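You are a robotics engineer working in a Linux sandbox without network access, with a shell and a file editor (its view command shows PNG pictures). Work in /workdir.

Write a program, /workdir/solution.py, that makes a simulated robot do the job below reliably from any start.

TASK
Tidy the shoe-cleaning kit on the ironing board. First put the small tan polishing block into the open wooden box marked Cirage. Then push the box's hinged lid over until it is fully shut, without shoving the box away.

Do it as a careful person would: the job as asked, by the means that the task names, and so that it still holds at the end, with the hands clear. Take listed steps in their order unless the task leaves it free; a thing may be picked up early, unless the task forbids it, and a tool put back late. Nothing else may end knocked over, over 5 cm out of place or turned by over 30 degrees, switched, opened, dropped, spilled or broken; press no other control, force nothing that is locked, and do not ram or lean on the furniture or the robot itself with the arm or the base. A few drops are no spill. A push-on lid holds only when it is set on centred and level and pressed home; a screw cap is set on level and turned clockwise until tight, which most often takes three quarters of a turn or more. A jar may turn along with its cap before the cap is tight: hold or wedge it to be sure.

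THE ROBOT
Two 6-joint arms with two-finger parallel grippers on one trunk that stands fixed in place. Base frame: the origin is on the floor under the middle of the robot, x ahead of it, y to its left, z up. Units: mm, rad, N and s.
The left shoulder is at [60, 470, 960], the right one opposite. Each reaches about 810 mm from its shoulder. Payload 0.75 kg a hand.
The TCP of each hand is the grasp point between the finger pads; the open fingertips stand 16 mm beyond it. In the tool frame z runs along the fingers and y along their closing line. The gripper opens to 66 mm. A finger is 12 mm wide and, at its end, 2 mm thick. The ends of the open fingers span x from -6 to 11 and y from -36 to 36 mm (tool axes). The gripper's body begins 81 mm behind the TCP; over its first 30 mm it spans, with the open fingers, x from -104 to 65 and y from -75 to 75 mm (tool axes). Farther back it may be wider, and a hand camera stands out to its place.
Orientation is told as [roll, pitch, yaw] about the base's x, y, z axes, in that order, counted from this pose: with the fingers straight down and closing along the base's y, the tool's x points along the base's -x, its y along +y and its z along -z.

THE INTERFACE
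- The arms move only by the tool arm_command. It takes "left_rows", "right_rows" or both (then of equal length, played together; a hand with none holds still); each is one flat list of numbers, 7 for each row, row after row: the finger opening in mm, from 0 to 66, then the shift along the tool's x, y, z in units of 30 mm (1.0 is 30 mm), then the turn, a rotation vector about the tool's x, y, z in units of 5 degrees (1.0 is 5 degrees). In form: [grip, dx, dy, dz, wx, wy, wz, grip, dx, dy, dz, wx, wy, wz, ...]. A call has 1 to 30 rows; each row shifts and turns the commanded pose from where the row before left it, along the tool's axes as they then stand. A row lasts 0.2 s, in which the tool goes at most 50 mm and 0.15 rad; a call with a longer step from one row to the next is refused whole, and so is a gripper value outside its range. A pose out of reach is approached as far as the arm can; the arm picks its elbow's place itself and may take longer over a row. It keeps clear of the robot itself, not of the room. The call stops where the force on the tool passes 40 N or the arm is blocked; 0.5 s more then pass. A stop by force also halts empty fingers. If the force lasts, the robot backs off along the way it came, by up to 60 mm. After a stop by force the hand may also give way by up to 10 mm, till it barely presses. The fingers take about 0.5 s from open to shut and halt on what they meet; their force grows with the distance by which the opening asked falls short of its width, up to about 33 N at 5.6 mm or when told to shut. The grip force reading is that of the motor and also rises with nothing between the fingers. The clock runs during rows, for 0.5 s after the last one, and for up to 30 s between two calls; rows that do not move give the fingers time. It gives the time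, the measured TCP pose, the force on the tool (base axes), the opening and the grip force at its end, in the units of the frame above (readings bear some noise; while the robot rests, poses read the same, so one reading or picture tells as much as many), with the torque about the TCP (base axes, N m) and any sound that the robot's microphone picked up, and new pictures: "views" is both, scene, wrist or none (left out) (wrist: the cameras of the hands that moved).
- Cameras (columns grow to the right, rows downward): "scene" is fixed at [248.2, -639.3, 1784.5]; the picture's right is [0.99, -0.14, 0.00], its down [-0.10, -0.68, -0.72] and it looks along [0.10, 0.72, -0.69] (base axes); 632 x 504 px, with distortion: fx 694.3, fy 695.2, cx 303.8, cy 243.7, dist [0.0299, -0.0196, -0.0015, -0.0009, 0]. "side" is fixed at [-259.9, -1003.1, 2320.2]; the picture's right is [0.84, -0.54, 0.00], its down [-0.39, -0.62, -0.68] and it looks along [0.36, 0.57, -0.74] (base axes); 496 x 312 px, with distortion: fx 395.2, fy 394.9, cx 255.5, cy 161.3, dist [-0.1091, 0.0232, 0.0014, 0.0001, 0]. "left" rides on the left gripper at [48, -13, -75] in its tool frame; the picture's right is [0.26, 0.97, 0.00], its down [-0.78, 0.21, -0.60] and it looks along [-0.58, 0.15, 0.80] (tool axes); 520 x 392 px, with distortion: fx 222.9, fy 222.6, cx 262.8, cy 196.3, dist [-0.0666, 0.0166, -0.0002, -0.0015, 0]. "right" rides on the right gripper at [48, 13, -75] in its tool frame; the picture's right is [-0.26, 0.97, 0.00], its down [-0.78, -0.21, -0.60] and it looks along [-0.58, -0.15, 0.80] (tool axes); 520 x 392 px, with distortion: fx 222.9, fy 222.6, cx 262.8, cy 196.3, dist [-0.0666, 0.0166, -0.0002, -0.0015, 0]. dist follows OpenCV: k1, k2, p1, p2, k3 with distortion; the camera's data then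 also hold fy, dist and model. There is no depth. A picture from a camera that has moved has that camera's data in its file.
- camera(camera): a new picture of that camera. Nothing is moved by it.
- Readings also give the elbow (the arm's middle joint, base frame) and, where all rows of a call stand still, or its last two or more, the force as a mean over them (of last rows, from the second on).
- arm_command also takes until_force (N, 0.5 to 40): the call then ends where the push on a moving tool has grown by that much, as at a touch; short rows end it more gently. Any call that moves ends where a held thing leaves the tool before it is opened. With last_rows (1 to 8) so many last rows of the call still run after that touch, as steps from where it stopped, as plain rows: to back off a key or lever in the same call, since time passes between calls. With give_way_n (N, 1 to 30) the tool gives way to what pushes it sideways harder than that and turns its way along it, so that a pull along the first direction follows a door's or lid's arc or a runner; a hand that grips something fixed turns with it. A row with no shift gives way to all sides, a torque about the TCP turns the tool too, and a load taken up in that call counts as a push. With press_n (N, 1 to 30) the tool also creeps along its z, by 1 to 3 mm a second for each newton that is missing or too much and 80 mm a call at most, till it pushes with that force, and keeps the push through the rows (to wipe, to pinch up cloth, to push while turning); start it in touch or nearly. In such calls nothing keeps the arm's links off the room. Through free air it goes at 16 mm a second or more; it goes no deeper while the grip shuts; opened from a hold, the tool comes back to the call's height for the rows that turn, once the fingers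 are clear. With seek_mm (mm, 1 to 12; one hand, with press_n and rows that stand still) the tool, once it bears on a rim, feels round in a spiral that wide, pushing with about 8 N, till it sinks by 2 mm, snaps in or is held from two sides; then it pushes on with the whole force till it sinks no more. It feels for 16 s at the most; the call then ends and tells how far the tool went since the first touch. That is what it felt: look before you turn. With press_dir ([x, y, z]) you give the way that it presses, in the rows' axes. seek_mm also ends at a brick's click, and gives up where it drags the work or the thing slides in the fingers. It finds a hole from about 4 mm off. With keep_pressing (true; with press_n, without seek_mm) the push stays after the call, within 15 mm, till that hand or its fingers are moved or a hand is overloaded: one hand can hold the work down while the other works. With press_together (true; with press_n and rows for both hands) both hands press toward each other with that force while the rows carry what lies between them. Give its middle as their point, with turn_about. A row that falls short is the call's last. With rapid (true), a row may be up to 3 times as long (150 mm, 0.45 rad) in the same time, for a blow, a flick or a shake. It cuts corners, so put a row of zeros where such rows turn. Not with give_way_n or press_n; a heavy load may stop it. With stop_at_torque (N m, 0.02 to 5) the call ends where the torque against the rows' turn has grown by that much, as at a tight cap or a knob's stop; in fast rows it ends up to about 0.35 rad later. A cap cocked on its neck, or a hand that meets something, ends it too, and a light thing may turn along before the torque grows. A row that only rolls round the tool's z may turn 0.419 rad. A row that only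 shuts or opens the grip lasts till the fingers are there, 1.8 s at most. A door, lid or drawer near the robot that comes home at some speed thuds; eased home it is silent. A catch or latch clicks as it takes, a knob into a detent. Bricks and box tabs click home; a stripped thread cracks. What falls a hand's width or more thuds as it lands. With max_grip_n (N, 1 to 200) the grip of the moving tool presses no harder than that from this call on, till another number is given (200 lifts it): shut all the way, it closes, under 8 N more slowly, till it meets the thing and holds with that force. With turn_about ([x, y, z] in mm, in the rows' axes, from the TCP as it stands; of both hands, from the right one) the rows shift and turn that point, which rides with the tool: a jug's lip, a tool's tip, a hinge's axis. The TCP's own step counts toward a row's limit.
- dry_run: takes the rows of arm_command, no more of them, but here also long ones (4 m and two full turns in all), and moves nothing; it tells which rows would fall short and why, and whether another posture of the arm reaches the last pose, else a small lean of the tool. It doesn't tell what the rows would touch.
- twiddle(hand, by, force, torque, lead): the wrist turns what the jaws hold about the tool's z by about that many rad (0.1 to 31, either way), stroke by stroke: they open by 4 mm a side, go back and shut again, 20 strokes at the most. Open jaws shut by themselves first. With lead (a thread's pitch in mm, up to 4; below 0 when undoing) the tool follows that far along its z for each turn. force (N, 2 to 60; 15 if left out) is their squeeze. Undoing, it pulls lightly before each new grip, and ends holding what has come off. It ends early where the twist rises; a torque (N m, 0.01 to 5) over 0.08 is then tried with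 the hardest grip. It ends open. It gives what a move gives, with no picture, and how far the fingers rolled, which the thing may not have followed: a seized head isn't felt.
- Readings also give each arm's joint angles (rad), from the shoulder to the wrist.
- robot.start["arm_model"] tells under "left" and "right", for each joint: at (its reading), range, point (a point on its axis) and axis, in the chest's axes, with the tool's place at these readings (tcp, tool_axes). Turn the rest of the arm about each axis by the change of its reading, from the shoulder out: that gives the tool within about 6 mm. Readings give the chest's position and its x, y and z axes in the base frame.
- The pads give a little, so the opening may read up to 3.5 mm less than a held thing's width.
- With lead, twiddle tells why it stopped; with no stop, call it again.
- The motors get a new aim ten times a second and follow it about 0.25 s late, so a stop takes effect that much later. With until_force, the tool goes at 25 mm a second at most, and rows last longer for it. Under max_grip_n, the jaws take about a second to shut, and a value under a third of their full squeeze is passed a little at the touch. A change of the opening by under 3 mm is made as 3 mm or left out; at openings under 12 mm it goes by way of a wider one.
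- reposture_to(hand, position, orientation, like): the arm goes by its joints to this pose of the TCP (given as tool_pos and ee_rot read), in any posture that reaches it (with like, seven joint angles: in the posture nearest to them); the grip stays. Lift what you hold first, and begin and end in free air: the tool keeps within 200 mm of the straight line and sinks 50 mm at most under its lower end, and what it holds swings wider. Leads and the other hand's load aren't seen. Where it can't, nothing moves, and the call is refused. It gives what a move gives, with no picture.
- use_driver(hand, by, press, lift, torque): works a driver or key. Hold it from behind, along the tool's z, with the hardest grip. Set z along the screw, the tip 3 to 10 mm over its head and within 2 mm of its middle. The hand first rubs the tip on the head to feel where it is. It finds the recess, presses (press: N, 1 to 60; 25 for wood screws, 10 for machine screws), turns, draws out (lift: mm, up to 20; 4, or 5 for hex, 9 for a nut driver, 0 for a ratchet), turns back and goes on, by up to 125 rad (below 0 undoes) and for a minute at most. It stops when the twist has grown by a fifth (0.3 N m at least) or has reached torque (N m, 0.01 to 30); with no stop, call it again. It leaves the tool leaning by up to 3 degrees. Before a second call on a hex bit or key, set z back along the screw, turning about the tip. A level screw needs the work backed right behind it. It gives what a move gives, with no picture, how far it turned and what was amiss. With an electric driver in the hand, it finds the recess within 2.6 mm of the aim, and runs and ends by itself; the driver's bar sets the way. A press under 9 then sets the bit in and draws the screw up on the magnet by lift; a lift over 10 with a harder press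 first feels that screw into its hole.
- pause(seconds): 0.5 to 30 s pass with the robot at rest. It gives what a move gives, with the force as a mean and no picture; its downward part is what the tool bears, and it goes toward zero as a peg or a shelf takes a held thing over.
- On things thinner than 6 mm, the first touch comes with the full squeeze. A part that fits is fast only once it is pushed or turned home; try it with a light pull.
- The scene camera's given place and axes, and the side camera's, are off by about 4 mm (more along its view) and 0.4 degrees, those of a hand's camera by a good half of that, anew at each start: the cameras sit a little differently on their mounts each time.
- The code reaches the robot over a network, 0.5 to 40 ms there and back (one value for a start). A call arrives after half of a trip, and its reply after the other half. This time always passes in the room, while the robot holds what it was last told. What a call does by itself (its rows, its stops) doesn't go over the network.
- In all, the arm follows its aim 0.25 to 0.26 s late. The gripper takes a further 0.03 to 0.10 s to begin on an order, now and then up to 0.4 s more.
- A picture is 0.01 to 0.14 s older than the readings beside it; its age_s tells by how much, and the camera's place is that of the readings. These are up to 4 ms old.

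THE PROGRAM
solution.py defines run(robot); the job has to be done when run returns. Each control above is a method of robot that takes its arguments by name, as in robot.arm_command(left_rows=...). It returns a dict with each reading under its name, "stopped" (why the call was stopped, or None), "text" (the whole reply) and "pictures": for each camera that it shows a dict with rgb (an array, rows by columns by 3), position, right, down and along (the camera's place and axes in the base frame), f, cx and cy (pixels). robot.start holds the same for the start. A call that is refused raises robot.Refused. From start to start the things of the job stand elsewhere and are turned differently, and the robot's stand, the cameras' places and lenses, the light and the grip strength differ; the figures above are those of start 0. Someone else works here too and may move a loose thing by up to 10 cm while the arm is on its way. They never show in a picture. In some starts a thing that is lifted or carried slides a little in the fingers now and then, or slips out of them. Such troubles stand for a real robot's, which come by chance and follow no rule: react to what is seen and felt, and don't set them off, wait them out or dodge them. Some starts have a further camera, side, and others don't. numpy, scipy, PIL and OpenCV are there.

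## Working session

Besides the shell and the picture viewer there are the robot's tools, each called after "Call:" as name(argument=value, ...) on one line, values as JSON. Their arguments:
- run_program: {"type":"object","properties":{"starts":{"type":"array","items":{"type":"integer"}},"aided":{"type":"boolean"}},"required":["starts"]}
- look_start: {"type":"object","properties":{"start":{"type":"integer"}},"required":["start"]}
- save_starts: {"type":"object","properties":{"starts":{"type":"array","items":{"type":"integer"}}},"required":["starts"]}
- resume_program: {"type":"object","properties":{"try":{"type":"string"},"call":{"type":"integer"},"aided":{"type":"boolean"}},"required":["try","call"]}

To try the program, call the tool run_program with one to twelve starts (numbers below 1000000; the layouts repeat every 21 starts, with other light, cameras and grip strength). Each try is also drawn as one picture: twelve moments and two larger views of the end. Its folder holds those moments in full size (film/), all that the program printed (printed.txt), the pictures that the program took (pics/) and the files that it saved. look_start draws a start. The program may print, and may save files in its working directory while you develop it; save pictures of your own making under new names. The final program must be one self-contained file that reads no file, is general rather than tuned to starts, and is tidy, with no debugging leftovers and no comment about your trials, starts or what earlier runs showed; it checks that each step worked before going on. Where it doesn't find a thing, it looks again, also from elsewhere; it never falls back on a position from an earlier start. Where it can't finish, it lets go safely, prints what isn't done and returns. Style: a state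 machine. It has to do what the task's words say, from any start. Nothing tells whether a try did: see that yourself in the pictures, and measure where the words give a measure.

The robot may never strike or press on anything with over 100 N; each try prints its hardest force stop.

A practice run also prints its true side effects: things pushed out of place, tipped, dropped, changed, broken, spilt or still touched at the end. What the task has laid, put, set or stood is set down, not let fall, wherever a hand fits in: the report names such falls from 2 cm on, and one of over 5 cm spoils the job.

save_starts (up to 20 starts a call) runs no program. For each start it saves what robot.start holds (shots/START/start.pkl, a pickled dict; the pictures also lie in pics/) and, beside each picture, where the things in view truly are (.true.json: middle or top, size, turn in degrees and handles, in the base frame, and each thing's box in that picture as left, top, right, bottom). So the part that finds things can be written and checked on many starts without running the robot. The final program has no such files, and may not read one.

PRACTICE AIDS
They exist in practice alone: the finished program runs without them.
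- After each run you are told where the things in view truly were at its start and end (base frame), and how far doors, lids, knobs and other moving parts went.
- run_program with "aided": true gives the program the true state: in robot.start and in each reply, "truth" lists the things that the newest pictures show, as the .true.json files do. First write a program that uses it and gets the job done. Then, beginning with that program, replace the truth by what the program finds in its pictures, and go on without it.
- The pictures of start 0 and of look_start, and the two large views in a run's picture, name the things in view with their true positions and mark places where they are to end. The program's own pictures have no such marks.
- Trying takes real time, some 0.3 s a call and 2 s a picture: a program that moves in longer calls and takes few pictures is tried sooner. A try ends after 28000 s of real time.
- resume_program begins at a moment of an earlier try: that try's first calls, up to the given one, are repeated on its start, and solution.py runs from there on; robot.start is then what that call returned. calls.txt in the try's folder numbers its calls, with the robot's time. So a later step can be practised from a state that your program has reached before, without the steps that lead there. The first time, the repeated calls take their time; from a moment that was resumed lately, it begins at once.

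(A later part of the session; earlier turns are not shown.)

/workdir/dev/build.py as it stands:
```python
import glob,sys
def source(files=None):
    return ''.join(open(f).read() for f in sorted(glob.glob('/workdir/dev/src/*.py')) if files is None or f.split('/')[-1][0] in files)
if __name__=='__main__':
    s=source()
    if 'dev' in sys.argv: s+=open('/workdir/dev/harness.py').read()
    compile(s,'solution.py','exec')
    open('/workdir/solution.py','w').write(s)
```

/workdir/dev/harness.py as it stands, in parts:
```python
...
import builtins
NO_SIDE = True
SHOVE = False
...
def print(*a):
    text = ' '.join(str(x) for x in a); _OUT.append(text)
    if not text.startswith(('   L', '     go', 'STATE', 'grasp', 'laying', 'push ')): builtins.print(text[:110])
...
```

View /workdir/dev/m0.png

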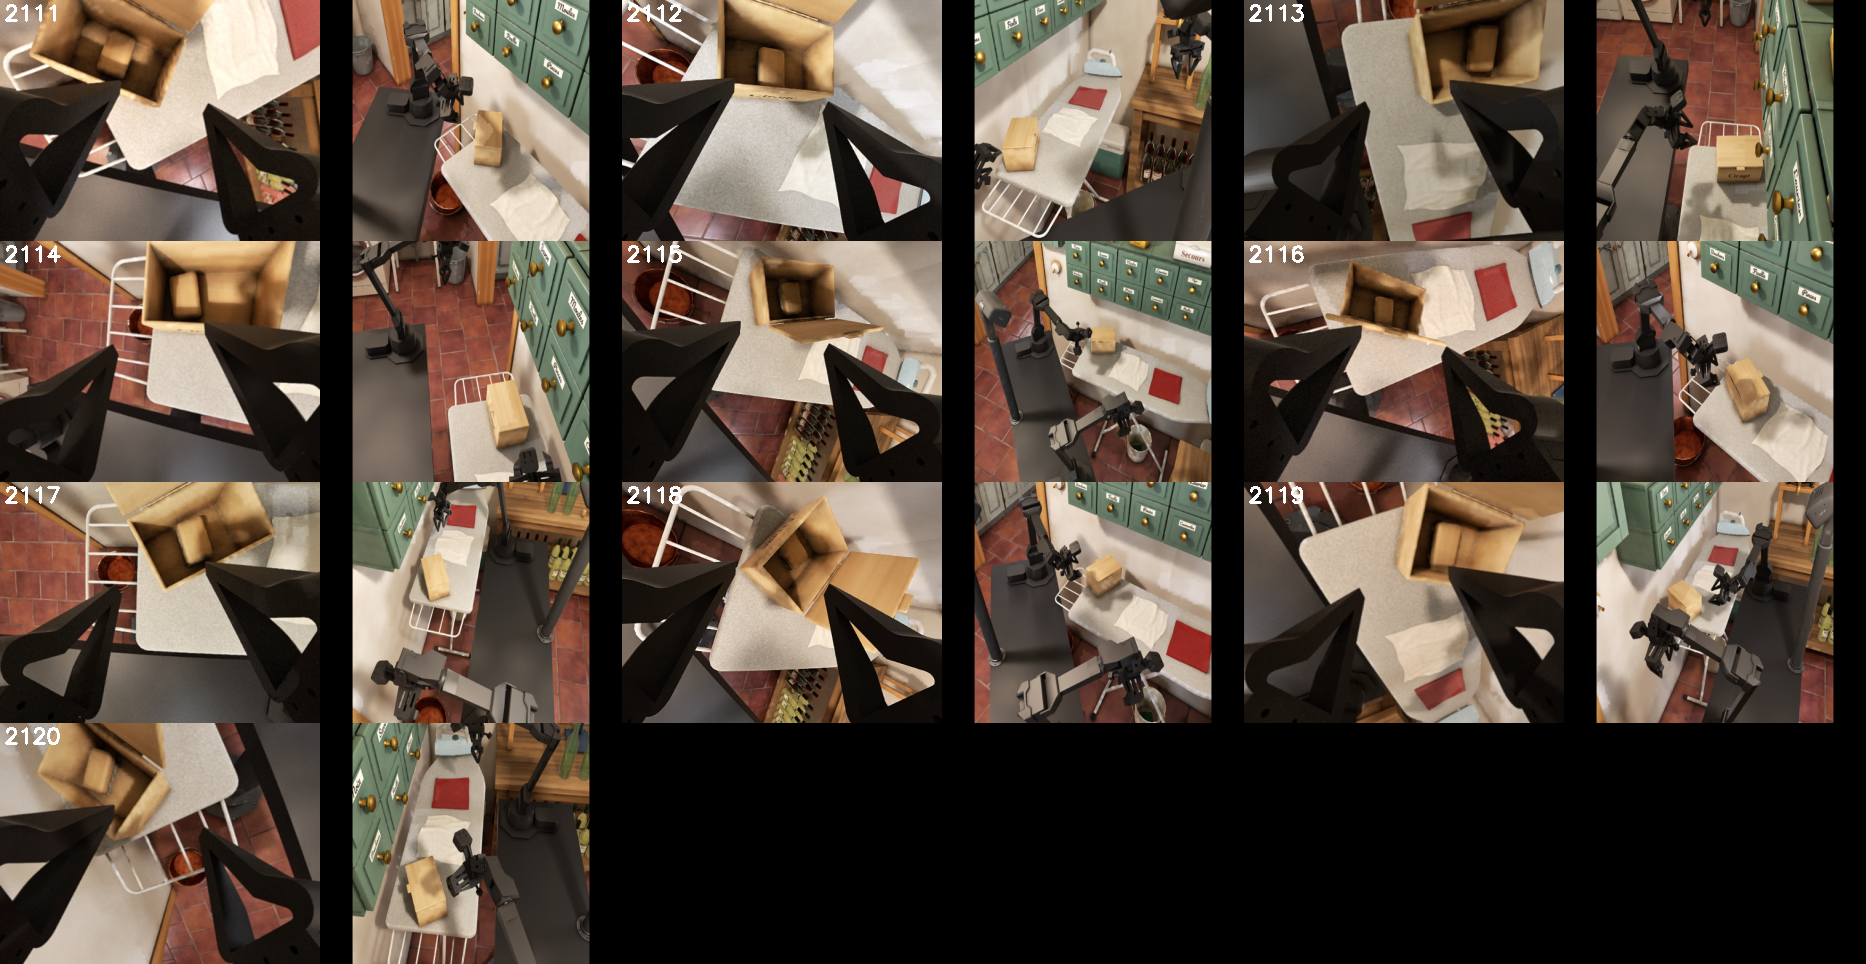

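View /workdir/dev/m1.png

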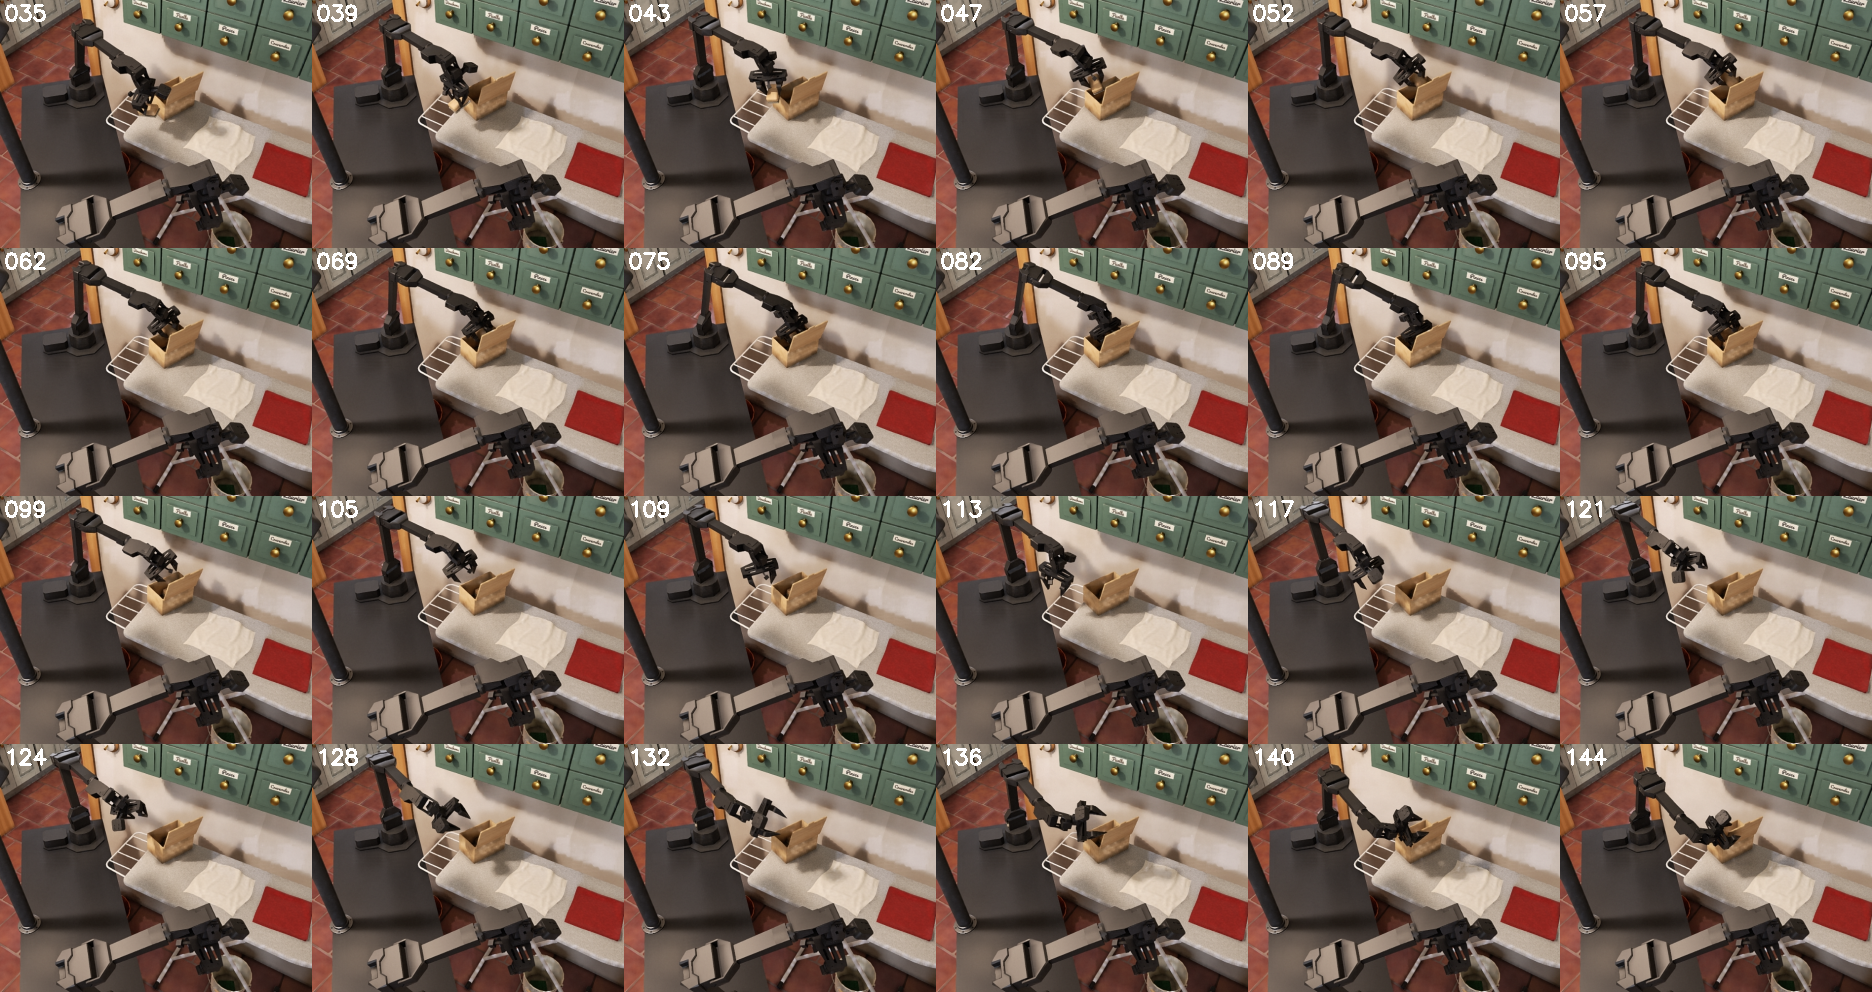

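```bash
cd /workdir/dev; cat > /tmp/y.py <<'EOF'
import glob,cv2,numpy as np,os
r='/workdir/runs/028_start2118'
pics=sorted(glob.glob(r+'/pics/*_scene.png')); tiles=[]
for p in pics[10:]:
    im=cv2.imread(p)[95:255,280:440]; im=cv2.resize(im,None,fx=1.45,fy=1.45,interpolation=cv2.INTER_CUBIC)
    for x in (60,120,180): cv2.line(im,(x,200),(x,232),(0,255,0),1)
    cv2.line(im,(60,212),(130,212),(0,255,0),1)
    cv2.putText(im,os.path.basename(p)[:3],(4,20),0,0.7,(255,255,255),2); tiles.append(im)
ref=cv2.imread(pics[0],0)[222:250,325:365]
for p in pics:
    m=cv2.matchTemplate(cv2.imread(p,0)[212:260,315:375],ref,cv2.TM_CCOEFF_NORMED); y,x=np.unravel_index(m.argmax(),m.shape); print(os.path.basename(p)[:3],x-10,y-10,round(float(m.max()),2),end=' | ')
while len(tiles)%7: tiles.append(tiles[0]*0)
cv2.imwrite('m1.png',np.vstack([np.hstack(tiles[i:i+7]) for i in range(0,len(tiles),7)]))
EOF
python /tmp/y.py
```

```text
000 0 0 1.0 | 004 0 1 0.83 | 008 0 0 1.0 | 013 2 1 0.81 | 017 10 -4 0.42 | 021 10 -2 0.38 | 026 9 -3 0.4 | 031 4 -1 0.79 | 035 0 0 0.83 | 039 2 1 0.74 | 043 0 1 0.85 | 047 0 0 1.0 | 052 0 0 1.0 | 057 0 0 1.0 | 062 0 0 1.0 | 069 -1 0 0.98 | 075 -3 -2 0.97 | 082 -3 -2 0.98 | 089 -4 -2 0.97 | 095 -5 -2 0.97 | 099 -5 -2 0.97 | 105 -5 -2 0.97 | 109 -5 -2 0.97 | 113 -8 0 0.83 | 117 -5 -2 0.84 | 121 -4 -2 0.87 | 124 -4 -2 0.87 | 128 -5 -2 0.95 | 132 -5 -2 0.86 | 136 -3 -2 0.76 | 140 -2 -1 0.73 | 144 -2 -1 0.71 | 148 -7 0 0.73 | 152 -8 0 0.74 | 155 -8 0 0.73 | 
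```

View /workdir/dev/m1.png

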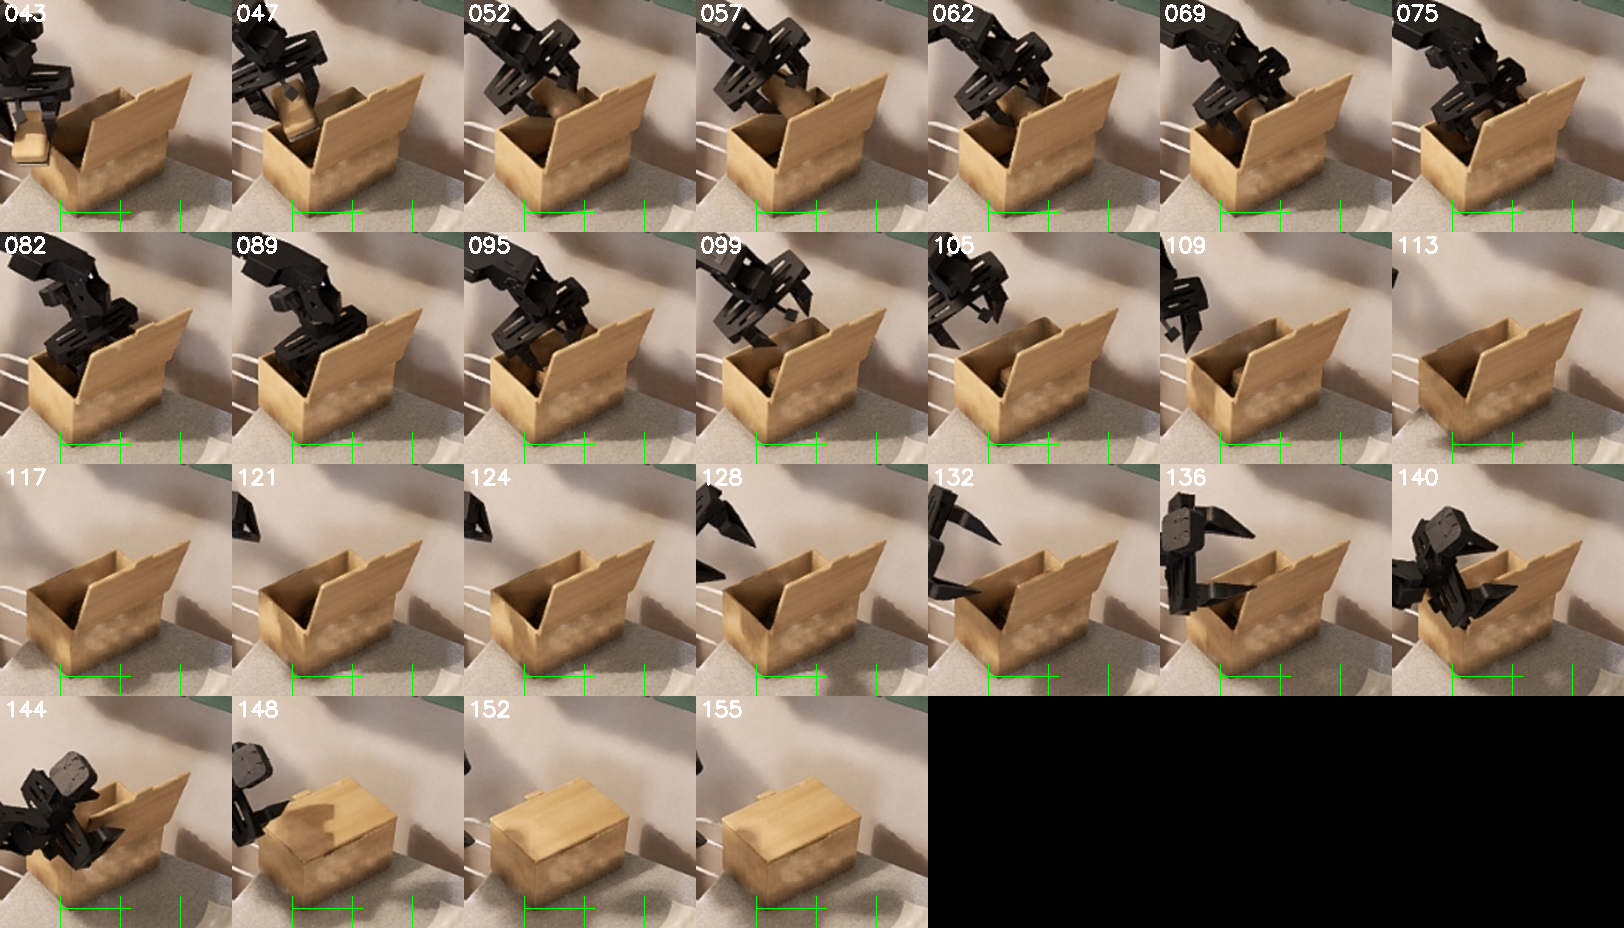

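```bash
cd /workdir/dev; sed -i 's/^NO_SIDE = True/NO_SIDE = False/' harness.py; python build.py dev
```

```text
(no output)
```

Call:
run_program(starts=[2118], aided=true)

```text
start 2118: the program ran to its end; ended at 159 s after 142 calls; force stops 0; side effects: none; picture: runs/029_start2118/film.png
truly, at the start (base frame, mm): felt polishing block middle [325.0, 71.0, 895.0], turned -126.0 degrees; shoe polish box middle [453.0, 235.0, 929.0], turned -158.0 degrees; shoe polish box lid middle [481.0, 164.0, 1039.0], turned to 100.3 degrees (shut 0.0, open 105.0); corks drawer middle [380.0, 380.0, 1316.0], slid to 0.0 (shut 0.0, open 133.0); string drawer middle [508.0, 253.0, 1316.0], slid to 0.0 (shut 0.0, open 133.0); nuts drawer middle [380.0, 380.0, 1466.0], slid to 0.0 (shut 0.0, open 133.0); soap drawer middle [508.0, 253.0, 1466.0], slid to 0.0 (shut 0.0, open 133.0); pegs drawer middle [635.0, 126.0, 1316.0], slid to 0.0 (shut 0.0, open 133.0)
truly, at the end (base frame, mm): shoe polish box middle [450.0, 240.0, 929.0], turned -159.0 degrees; shoe polish box lid middle [450.0, 241.0, 983.0], turned to -0.0 degrees (shut 0.0, open 105.0); corks drawer middle [380.0, 380.0, 1316.0], slid to 0.0 (shut 0.0, open 133.0); string drawer middle [508.0, 253.0, 1316.0], slid to 0.0 (shut 0.0, open 133.0); creased napkin middle [599.0, -30.0, 880.0], its own corners [[425.0, -24.0, 880.0], [577.0, -192.0, 883.0], [750.0, -40.0, 880.0], [601.0, 127.0, 881.0]], 100% lying open; pegs drawer middle [635.0, 126.0, 1316.0], slid to 0.0 (shut 0.0, open 133.0)
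truly, parts that move: shoe polish box lid turns from 0 (shut) to 105 (open) degrees: 100.3 at the start, -0 to 105 on the way, -0 at the end; corks drawer slides from 0 (shut) to 133 (open) mm: 0 at the start, 0 to 0 on the way, 0 at the end; string drawer slides from 0 (shut) to 133 (open) mm: 0 at the start, 0 to 0 on the way, 0 at the end; nuts drawer slides from 0 (shut) to 133 (open) mm: 0 at the start, 0 to 0 on the way, 0 at the end; soap drawer slides from 0 (shut) to 133 (open) mm: 0 at the start, 0 to 0 on the way, 0 at the end; pegs drawer slides from 0 (shut) to 133 (open) mm: 0 at the start, 0 to 0 on the way, 0 at the end; moulds drawer slides from 0 (shut) to 133 (open) mm: 0 at the start, 0 to 0 on the way, 0 at the end; lids drawer slides from 0 (shut) to 133 (open) mm: 0 at the start, 0 to 0 on the way, 0 at the end
   !! call 132 heard thud
The block is in the box and the lid is shut.
cpu 76 s, sim 158 s, looks 34
```

```bash
cd /workdir/dev; python build.py; md5sum ../solution.py; cat /workdir/runs/029_start2118/dev.txt | sed -n '/STATE take_block/,/STATE look_around/p' | cut -c1-190
```

```text
517107a4dbbc7b0d3a5ef79210834512  ../solution.py
STATE take_block
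     go 50 mm, 2 calls, short 1.4
   L5 c21 t31 box[0:0/58:61/68:71] lid 101 blk[54:66/3:4/4:4] eB [-2.9  7.6 -0.1] tl 100 eK [-1.5 -1.3  0. ] tilt 0/0 d 1.2 F 8
     go 33 mm, 1 calls, short 5.9
   L6 c26 t35 box[0:0/54:57/63:66] lid 101 eB [-2.9  7.7 -0. ] tl 100 eK [-1.7 -0.1 -0.6] tilt 1/1 held [ 0.8 -2.1  9.7] w 48.9 d 0.0 F 10
STATE carry_block
     go 99 mm, 1 calls, short 1.6
   L7 c30 t44 box[42:44/57:59/62:65] lid 101 eB [-3.   7.7  0.3] tl 100 eK [ 0.4  0.3 -2.1] tilt 12/11 held [ 1.6 -1.8  9.5] w 48.9 d 2.2 F 10
     go 96 mm, 1 calls, short 1.4
   L8 c34 t48 box[55:58/60:63/58:61] lid 101 eB [-3.8  7.   0.5] tl 100 eK [-0.7  0.6 -2.2] tilt 21/20 held [ 0.8 -0.9  8.7] w 48.9 d 2.0 F 24
     go 95 mm, 1 calls, short 2.4
   L9 c38 t52 box[88:91/65:68/56:59] lid 101 eB [-2.6  6.7  0.5] tl 100 eK [ 1.5  2.5 -0.2] tilt 21/21 held [-0.3 -1.1  9.8] w 48.9 d 3.6 F 17
     go 96 mm, 1 calls, short 1.7
   L10 c42 t55 box[38:45/64:67/51:54] lid 101 eB [-2.6  5.7  0.7] tl 100 eK [0.8 0.4 0.1] tilt 21/21 held [-0.1 -1.3  9.3] w 48.9 d 2.4 F 19
     go 96 mm, 1 calls, short 2.6
   L11 c46 t58 box[69:92/70:73/46:49] lid 101 eB [-2.9  5.3  0.3] tl 100 eK [-1.5  1.4 -1. ] tilt 29/29 held [-0.2 -1.6  9.7] w 48.9 d 1.7 F 14
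     go 90 mm, 1 calls, short 1.8
   L12 c50 t60 box[24:67/66:69/53:57] lid 102 eB [-4.6  9.9 -0.4] tl 100 eK [-1.6 10.5 -1.4] tilt 34/35 held [-0.2 -1.6  9.7] w 48.9 d 4.2 F 8
     go 11 mm, 1 calls, short 1.2
   L13 c54 t66 box[19:44/67:70/52:56] lid 102 eB [-4.1  9.3 -0.7] tl 100 eK [-0.5 10.4 -1.8] tilt 34/35 held [-0.2 -1.6  9.7] w 48.9 d 1.3 F 20
laying 13 [-18.1   0.7  -0.   -0.1   0.1   1.1  26.3  -5.9  -0.1   0.4]
STATE lower_block
     go 39 mm, 1 calls, short 2.1
   L14 c58 t72 box[18:46/65:68/49:52] lid 102 eB [-4.4 10.6 -0.6] tl 100 eK [-0.8 13.4 -1.4] tilt 29/29 held [-0.2 -1.6  9.7] w 48.9 d 1.6 F 6
     go 40 mm, 2 calls, short 3.0
   L15 c63 t80 box[13:37/63:66/43:46] lid 103 eB [-3.  13.6 -1.1] tl 101 eK [ 0.8 16.1 -3.7] tilt 22/41 held [-0.2 -1.6  9.7] w 48.9 d 2.5 F 7
     go 39 mm, 2 calls, short 1.9
   L16 c68 t88 box[9:14/62:65/40:42] lid 105 eB [-3.6  9.2 -0.8] tl 105 eK [-1.8 12.6  1.1] tilt 15/36 held [-0.2 -1.6  9.7] w 48.9 d 4.9 F 13
     go 38 mm, 3 calls, short 12.5
   L17 c74 t94 box[2:6/62:65/44:46] lid 106 eB [-3.8 10.9 -0.6] tl 105 eK [-0.6 14.4 -1.3] tilt 10/26 held [-0.2 -1.6  9.7] w 48.9 d 1.7 F 19
     go 11 mm, 3 calls, short 3.6
   L18 c80 t101 box[0:0/62:65/45:48] lid 106 eB [-2.9 10.4 -0.7] tl 105 eK [-0.6 12.8 -2.5] tilt 9/15 held [-0.2 -1.6  9.7] w 48.9 d 0.0 F 29
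STATE release_block
     go 86 mm, 3 calls, short 9.6
   L19 c87 t110 box[20:22/61:64/42:45] lid 106 eB [-0.8 11.1 -1.5] tl 105 d 8.0 F 9
     go 92 mm, 1 calls, short 4.2
   L20 c91 t113 box[29:57/66:69/44:47] lid 106 eB [-0.7 12.7 -2.5] tl 105 d 3.5 F 10
STATE look_around
```

```bash
cd /workdir/dev; python rep.py 029_start2118 "[10,11,12,13,14,15]" - 3; ls -t *.png | head -1; cat src/b_see.py | sed -n '95,271p'
```

```text
o.png
        return np.vstack([cv2.remap(layer, part, None, cv2.INTER_LINEAR)
                          for part in np.array_split(pixels, 1 + len(pixels) // 30000)])

    def silhouette(self, parts, pose):
        """Where these (body, pose) pairs lie in the picture."""
        mask = np.zeros(self.size[::-1], np.uint8)
        for body, body_pose in parts:
            for hull in body.hulls:
                points = apply(body_pose, hull)
                points = points[(points - pose[:3, 3]) @ pose[:3, 2] > 5]
                if len(points) > 2:
                    corners = cv2.convexHull(np.int32(self.project(points, pose) * 4))
                    cv2.fillConvexPoly(mask, corners, 1, shift=2)
        return mask

    def without(self, parts):
        """The same picture with these parts masked out as well."""
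        other = copy.copy(self)
        other.seen = self.seen * (1 - cv2.dilate(self.silhouette(parts, self.pose()), np.ones((7, 7), np.uint8)))
        return other

    def fixed(self):
        """The same picture with its pose taken as certain."""
        other, pose = copy.copy(self), self.pose()
        other.pose_for = lambda error: pose
        return other


# ---------------------------------------------------------------------------- fitting shapes to pictures

SHOWING_IN = {"tan": ["tan"], "beige": ["beige", "tan"], "green": ["green"], "pale": ["pale"]}  # layer: colours


def along(edges, step):
    """Points along edges, their ends left out, and the edges' directions at them."""
    points, directions = [], []
    for start, end in edges:
        count = max(1, round(np.linalg.norm(end - start) / step))
        points.append(start + (np.arange(count)[:, None] + 0.5) / count * (end - start))
        directions.append(np.tile(unit(end - start), (count, 1)))
    return np.vstack(points), np.vstack(directions)


class Body:
    """A rigid shape of one colour: its outer cuboids, what blocks the view, and the edges to look for."""

    def __init__(self, colour, outer, step, solids=None, edges=None):
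        self.colour, self.solids = colour, solids or outer
        self.hulls = [np.vstack([cuboid.corners(), along(cuboid.edges(), 4 * step)[0]]) for cuboid in outer]
        self.points, self.directions = along(edges or [edge for cuboid in outer for edge in cuboid.edges()], step)


def hidden(points, eye, parts):
    """Which points one of the (body, pose) pairs hides from the eye (one for all, or one for each)."""
    blocked = np.zeros(len(points), bool)
    for body, pose in parts:
        for solid in body.solids:
            back = inverse(pose @ solid.pose)
            start = apply(back, np.atleast_2d(eye))
            way = apply(back, points) - start
            way[np.abs(way) < 1e-6] = 1e-6
            near, far = (-(solid.half - 0.3) - start) / way, (solid.half - 0.3 - start) / way
            enter, leave = np.minimum(near, far).max(axis=1), np.maximum(near, far).min(axis=1)
            blocked |= (enter < leave) & (enter < 1) & (leave > 0)
    return blocked


def edge_points(parts):
    return np.vstack([apply(pose, body.points) for body, pose in parts])


def contours(picture, pose, parts, others):
    """The parts' edge points that stand out against what is behind them.

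    Gives their indices, the outward normals in the picture, and the layer in which each shows:
    its own colour, or only the light where a thing of the same colour is behind it.
    """
    points, eye = edge_points(parts), pose[:3, 3]
    directions = np.vstack([body.directions @ part_pose[:3, :3].T for body, part_pose in parts])
    layers = np.concatenate([[body.colour] * len(body.points) for body, _ in parts]).astype(object)
    pixels = picture.project(points, pose)
    sight = unit(points - eye)
    aside = unit(np.cross(directions, sight))
    left, right = (hidden(points + 3 * sight + side * aside, eye, parts + others) for side in (1, -1))
    outward = aside * np.where(left, -1, 1)[:, None]
    for colour in set(layers):
        alike = [part for part in parts + others if part[0].colour in SHOWING_IN[colour]]
        layers[(layers == colour) & hidden(points + 3 * (points + 2 * outward - eye), eye, alike)] = "light"
    tangents = unit(picture.project(points + directions, pose) - pixels)
    normals = tangents[:, ::-1] * (1, -1)
    normals *= np.sign(np.sum(normals * (picture.project(points + outward, pose) - pixels), axis=1, keepdims=True))
    index = np.flatnonzero((left != right) & (picture.read(picture.seen, pixels[:, None])[:, 0] > 0.99))
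    return index, normals[index], layers[index]


def match_edges(picture, pixels, normals, layers, blur):
    """How far along its normal each contour point finds an edge, and how surely."""
    reach = int(2.5 * blur) + 2
    steps = np.arange(-reach, reach + 1)
    across = pixels[:, None] + steps[:, None] * normals[:, None]
    tangents = normals[:, None, ::-1] * (1, -1)
    strength = np.zeros(across.shape[:2])
    for name in set(layers):
        profile = sum(picture.read(picture.layers[name], across + shift * tangents) for shift in (-1.5, 0, 1.5)) / 3
        slope = np.gradient(profile, axis=1)[layers == name]
        strength[layers == name] = (0.5 * np.tanh(np.abs(slope) / 0.2) ** 2 if name == "light"
                                    else (np.minimum(slope, 0) / 0.15) ** 2)
    votes = strength * (picture.read(picture.seen, across) > 0.99) * np.exp(-0.5 * (steps / blur) ** 2)
    total = votes.sum(axis=1)
    return votes @ steps / (total + 1e-6), total / (total + 0.3)


COLOUR_BLEED = 0.6      # pixels by which an outline may seem to lie too far in or out
FROM_FAR = (16, 16, 12, 12, 9, 9, 6, 6, 4, 3, 2, 1.5, 1, 0.7, 0.5)     # mm over which each round seeks edges
FROM_NEAR = FROM_FAR[6:]


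class Fit(namedtuple("Fit", "values pictures nudges doubts support length")):
    """A fitted shape, and for each picture: the camera's nudge and what is left of its doubt (both in rows of that
    doubt), how many edge points are in view (length) and how many of them found an edge (support).
    """

    def agreement(self):
        return self.support.sum() / max(self.length.sum(), 1)

    def least_agreement(self):
        """The agreement in the worst of the pictures that show enough of the shape."""
        return np.min((self.support + 6) / (self.length + 6))

    def score(self):
        return 2 * self.support.sum() - self.length.sum()

    def teach_cameras(self):
        for picture, nudge, doubt in zip(self.pictures, self.nudges, self.doubts):
            camera = picture.camera
            camera.error, camera.doubt = camera.error + nudge @ camera.doubt, doubt @ camera.doubt


def fit(pictures, parts_at, guess, spread, others=(), rounds=FROM_FAR):
    """Moves a shape, and each camera within its doubt, till the shape's edges lie on those in the pictures.

    parts_at(values) gives (body, pose) pairs; spread tells how far each value may leave the guess.
    """
    count, others = len(guess), list(others)
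    change = np.zeros(count + 7 * len(pictures))
    slots = count + np.arange(7 * len(pictures)).reshape(-1, 7)
    for reach in rounds:
        values = guess + change[:count] * spread
        parts = parts_at(values)
        points = edge_points(parts)
        varied = [edge_points(parts_at(values + 0.01 * step)) for step in np.diag(spread)]
        normal, right = np.eye(len(change)), -change
        support, length = np.zeros((2, len(pictures)))
        for number, (picture, slot) in enumerate(zip(pictures, slots)):
            nudge, bleed = change[slot[:6]], change[slot[6]] * COLOUR_BLEED
            pose = picture.pose(nudge)
            index, normals, layers = contours(picture, pose, parts, others)
            if len(index) < 3:
                continue
            distance = np.median(np.linalg.norm(points[index] - pose[:3, 3], axis=1))
            blur = np.clip(reach * picture.focal[0] / distance, 1.2, 20)
            pixels, outline = picture.project(points[index], pose), layers != "light"
            offsets, trust = match_edges(picture, pixels + bleed * outline[:, None] * normals, normals, layers, blur)
            gaps = np.linalg.norm(np.diff(pixels, axis=0), axis=1)
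            weight = np.minimum(np.minimum(np.r_[gaps, 4], np.r_[4, gaps]), 4) / 4
            moved = [picture.project(other[index], pose) for other in varied]
            moved += [picture.project(points[index], picture.pose(nudge + step)) for step in 0.01 * np.eye(6)]
            jacobian = np.zeros((len(change), len(index)))
            jacobian[np.r_[:count, slot]] = np.vstack([
                np.sum((np.array(moved) - pixels) * normals, axis=-1) / 0.01, outline * COLOUR_BLEED])
            weighted = jacobian * trust * weight / (1.5 * blur) ** 2
            normal, right = normal + weighted @ jacobian.T, right + weighted @ offsets
            support[number], length[number] = trust[outline] @ weight[outline], weight[outline].sum()
        change = change + np.linalg.solve(normal, right)
    covariance = np.linalg.inv(normal)
    doubts = [np.linalg.cholesky(covariance[np.ix_(slot, slot)]).T for slot in slots[:, :6]]
    return Fit(guess + change[:count] * spread, pictures, change[slots[:, :6]], doubts, support, length)
```

View /workdir/dev/o.png

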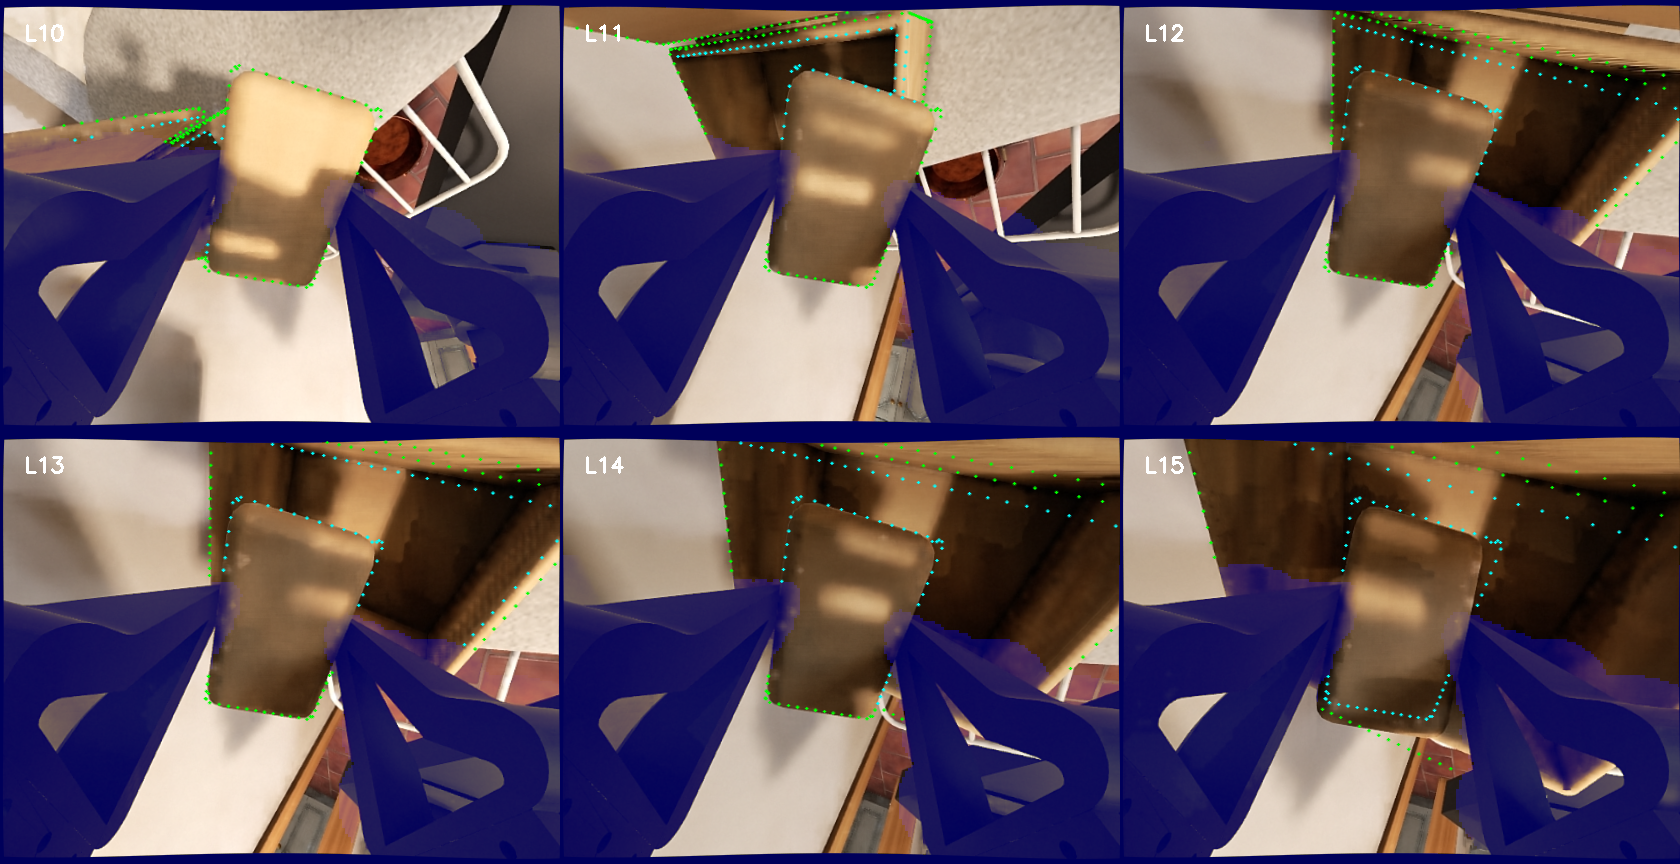

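```bash
cd /workdir/dev; sed -n '1,94p' src/b_see.py; sed -n '1,75p' src/c_find.py
```

```text
# ---------------------------------------------------------------------------- pictures


def ramp(value, zero, one):
    return np.clip((value - zero) / (one - zero), 0, 1)


class Camera:
    """What has been learned of one camera: its white, and six numbers that tell how far it is from its given pose.

    Each row of doubt is a change of these numbers that is still likely.
    """

    TINTS = np.linspace(-0.3, 0.3, 61)

    def __init__(self, spread):
        self.error, self.doubt = np.zeros(6), np.diag(spread)
        self.tint_counts = np.zeros((61, 61))

    def add_doubt(self, spread):
        self.doubt = np.linalg.cholesky(self.doubt.T @ self.doubt + np.diag(spread) ** 2).T

    def white(self, light, red, yellow):
        """The commonest bright colour so far, which is that of the wall and the board."""
        bright = (light > min(4.95, np.percentile(light, 85))) & (light < 5.5)
        self.tint_counts += np.histogram2d(red[bright], yellow[bright], 61, [(-0.305, 0.305)] * 2)[0]
        plausible = np.exp(-0.5 * np.add.outer((self.TINTS - 0.05) ** 2, (self.TINTS - 0.08) ** 2) / 0.12 ** 2)
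        likely = cv2.GaussianBlur(self.tint_counts, (0, 0), 1.5) * plausible
        peak = np.unravel_index(likely.argmax(), likely.shape)
        return np.clip(np.percentile(light, 92), 5.05, 5.4), *self.TINTS[list(peak)]


def given_pose(data):
    return frame(np.array([data["right"], data["down"], data["along"]]).T, data["position"])


class Picture:
    """A picture freed of lens distortion, split into colour layers, with the robot masked out.

    pose_for(error) gives the pose from which it was taken if the camera has that error.
    """

    BORDER = 20

    def __init__(self, data, camera, pose_for, robot_spheres):
        self.camera, self.pose_for = camera, pose_for
        rgb = np.asarray(data["rgb"], np.float32)
        lens = np.array([[data["f"], 0, data["cx"]], [0, data.get("fy", data["f"]), data["cy"]], [0, 0, 1]])
        self.focal, self.centre = np.diag(lens)[:2], lens[:2, 2] + self.BORDER
        self.size = (rgb.shape[1] + 2 * self.BORDER, rgb.shape[0] + 2 * self.BORDER)
        ideal = lens.copy()
        ideal[:2, 2] = self.centre
        maps = cv2.initUndistortRectifyMap(lens, np.array(data.get("dist", np.zeros(5)), float), None, ideal,
                                           self.size, cv2.CV_32FC1)
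        self.seen = cv2.remap(np.ones(rgb.shape[:2], np.float32), *maps, cv2.INTER_NEAREST)
        self.seen *= self._free_of(robot_spheres)
        self.layers = self._colour_layers(cv2.remap(rgb, *maps, cv2.INTER_LINEAR, None, cv2.BORDER_REPLICATE))

    def pose(self, nudge=np.zeros(6)):
        """The camera's best known pose, changed by so many rows of its doubt."""
        return self.pose_for(self.camera.error + nudge @ self.camera.doubt)

    def _free_of(self, spheres):
        pixels = np.dstack(np.meshgrid(np.arange(1, self.size[0], 3), np.arange(1, self.size[1], 3)))
        rays = np.float32(unit(np.dstack([(pixels - self.centre) / self.focal, np.ones(pixels.shape[:2])])))
        offsets = apply(inverse(self.pose()), spheres[:, :3])
        tangents = np.sum(offsets ** 2, axis=1) - spheres[:, 3] ** 2
        outside = tangents > 100
        hit = np.any(rays @ offsets[outside].T.astype(np.float32) > np.sqrt(tangents[outside]), axis=-1)
        return cv2.resize(np.float32(~hit), self.size, interpolation=cv2.INTER_NEAREST)

    def _colour_layers(self, rgb):
        logs = np.log(cv2.GaussianBlur(rgb, (0, 0), 0.8) + 6)
        light, red, yellow = logs.mean(axis=2), logs[..., 0] - logs[..., 1], logs[..., 1] - logs[..., 2]
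        white = self.camera.white(light[self.seen > 0], red[self.seen > 0], yellow[self.seen > 0])
        light, red, yellow = light - white[0], red - white[1], yellow - white[2]
        shade = np.clip(-light, 0, 1.5)
        tan = (ramp(yellow - 0.12 * shade, 0.04, 0.2) * ramp(yellow - 0.8 * red, -0.06, 0.04)
               * ramp(red, -0.1, -0.03) * ramp(light, -2.4, -1.9))
        green = ramp(red, -0.04, -0.16) * ramp(light, -2.2, -1.7)
        pale = ramp(light, -1.0, -0.4) * ramp(red, 0.45, 0.25) * (1 - green)
        return {name: np.float32(layer) for name, layer in
                (("light", light), ("tan", tan), ("beige", ramp(tan, 0.05, 0.3)), ("green", green), ("pale", pale))}

    def project(self, points, pose):
        """Pixels of points; what lies behind the camera lands far outside the picture."""
        local = (points - pose[:3, 3]) @ pose[:3, :3]
        return local[..., :2] / np.maximum(local[..., 2:], 0.01) * self.focal + self.centre

    def read(self, layer, pixels):
        """A layer's values at pixels (n x m x 2), zero outside the picture."""
        pixels = np.float32(np.clip(pixels, -9, 9999))


# ---------------------------------------------------------------------------- finding the things

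BEVEL = 0.6             # rounded edges make the box look this much smaller
BOX_LOOK = Body("tan", [BOX_BODY], 6, [part.grown(-BEVEL) for part in BOX_WALLS + [BOX_FLOOR]],
                BOX_BODY.grown(-BEVEL).edges() + BOX_INSIDE.grown(BEVEL * (X + Y - Z)).edges())
LID_LOOK = Body("tan", [LID, LID_TAB], 6)
BLOCK_LOOK = Body("tan", [Cuboid.between((-39, -24.5, -7), (39, 24.5, 13))], 4)
FELT_UP_LOOK = Body("beige", [Cuboid.between((-39, -24.5, -16), (39, 24.5, 13))], 4)
BOARD_LOOK = Body("pale", [BOARD], 12, edges=[
    (np.array([-190.0, -650, z]), np.array([-190.0, -50, z])) for z in (0, -30)] + [
    (np.array([-145.0, 0, z]), np.array([145.0, 0, z])) for z in (0, -30)])
CABINET_CORNER = np.array([CABINET_FRONT, CABINET_END, CABINET_LOW])
CABINET_LOOK = Body("green", [Cuboid.between((CABINET_FRONT, -900, CABINET_LOW), (300, CABINET_END, 560))], 12, edges=[
    (CABINET_CORNER, CABINET_CORNER + way) for way in (-947 * Y, 173 * Z, 196 * X)])


def room_parts(room):
    return [(BOARD_LOOK, standing(room)), (CABINET_LOOK, standing(room))]


def box_parts(box, lid):
    return [(BOX_LOOK, standing(box)), (LID_LOOK, standing(box) @ lid_frame(lid))]


def block_parts(pose):
    return [(FELT_UP_LOOK if pose[2, 2] < -0.5 else BLOCK_LOOK, pose)]


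def evidence(picture, colour, others=()):
    """For each pixel: above zero where it has the colour, below where not, zero where nothing is known."""
    return (2 * picture.layers[colour] - 1) * picture.seen * (1 - picture.silhouette(others, picture.pose()))


def probe(pictures, colour, points, poses, others=()):
    """For each pose, the sum of the evidence at these points."""
    total = np.zeros(len(poses))
    for picture in pictures:
        layer = cv2.GaussianBlur(evidence(picture, colour, others), (0, 0), 2)
        for first in range(0, len(poses), 10000):
            pixels = picture.project(apply(poses[first:first + 10000], points), picture.pose())
            total[first:first + 10000] += picture.read(layer, pixels).sum(axis=1)
    return total


def coverage(pictures, candidates, others):
    """For each list of parts, the area of their colour less the other area within their silhouettes, in square mm."""
    total = np.zeros(len(candidates))
    for picture in pictures:
        pose, layer = picture.pose(), evidence(picture, candidates[0][0][0].colour, others)
        for index, parts in enumerate(candidates):
            depth = max(np.linalg.norm(parts[0][1][:3, 3] - pose[:3, 3]), 60)
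            total[index] += layer[picture.silhouette(parts, pose) > 0].sum() * depth ** 2 / picture.focal.prod()
    return total


def distinct(places, scores, count, gap, turned):
    """The best places that differ from each other by a gap or a turn."""
    kept = []
    for place in places[np.argsort(-scores)]:
        if all(np.linalg.norm(place[:2] - other[:2]) > gap or np.cos(place[2] - other[2]) < np.cos(turned)
               for other in kept):
            kept.append(place)
            if len(kept) == count:
                break
    return kept


def find_room(pictures):
    """The room's place, from the board's near edge and end, and the cabinet's lower edge, end and knobs."""
    lengthwise, crosswise = np.arange(-600, -30, 45), np.arange(-160, 0, 25)
    below, beside = np.arange(-600, 140, 60), np.arange(CABINET_LOW + 20, 560, 25)
    probes = [("pale", 1, np.vstack([grid([-172], lengthwise, [0]), grid(crosswise, [-20, -60], [0])])),
              ("pale", -1, np.vstack([grid([-225], lengthwise, [-15]), grid(crosswise, [45, 85], [-10])])),
```

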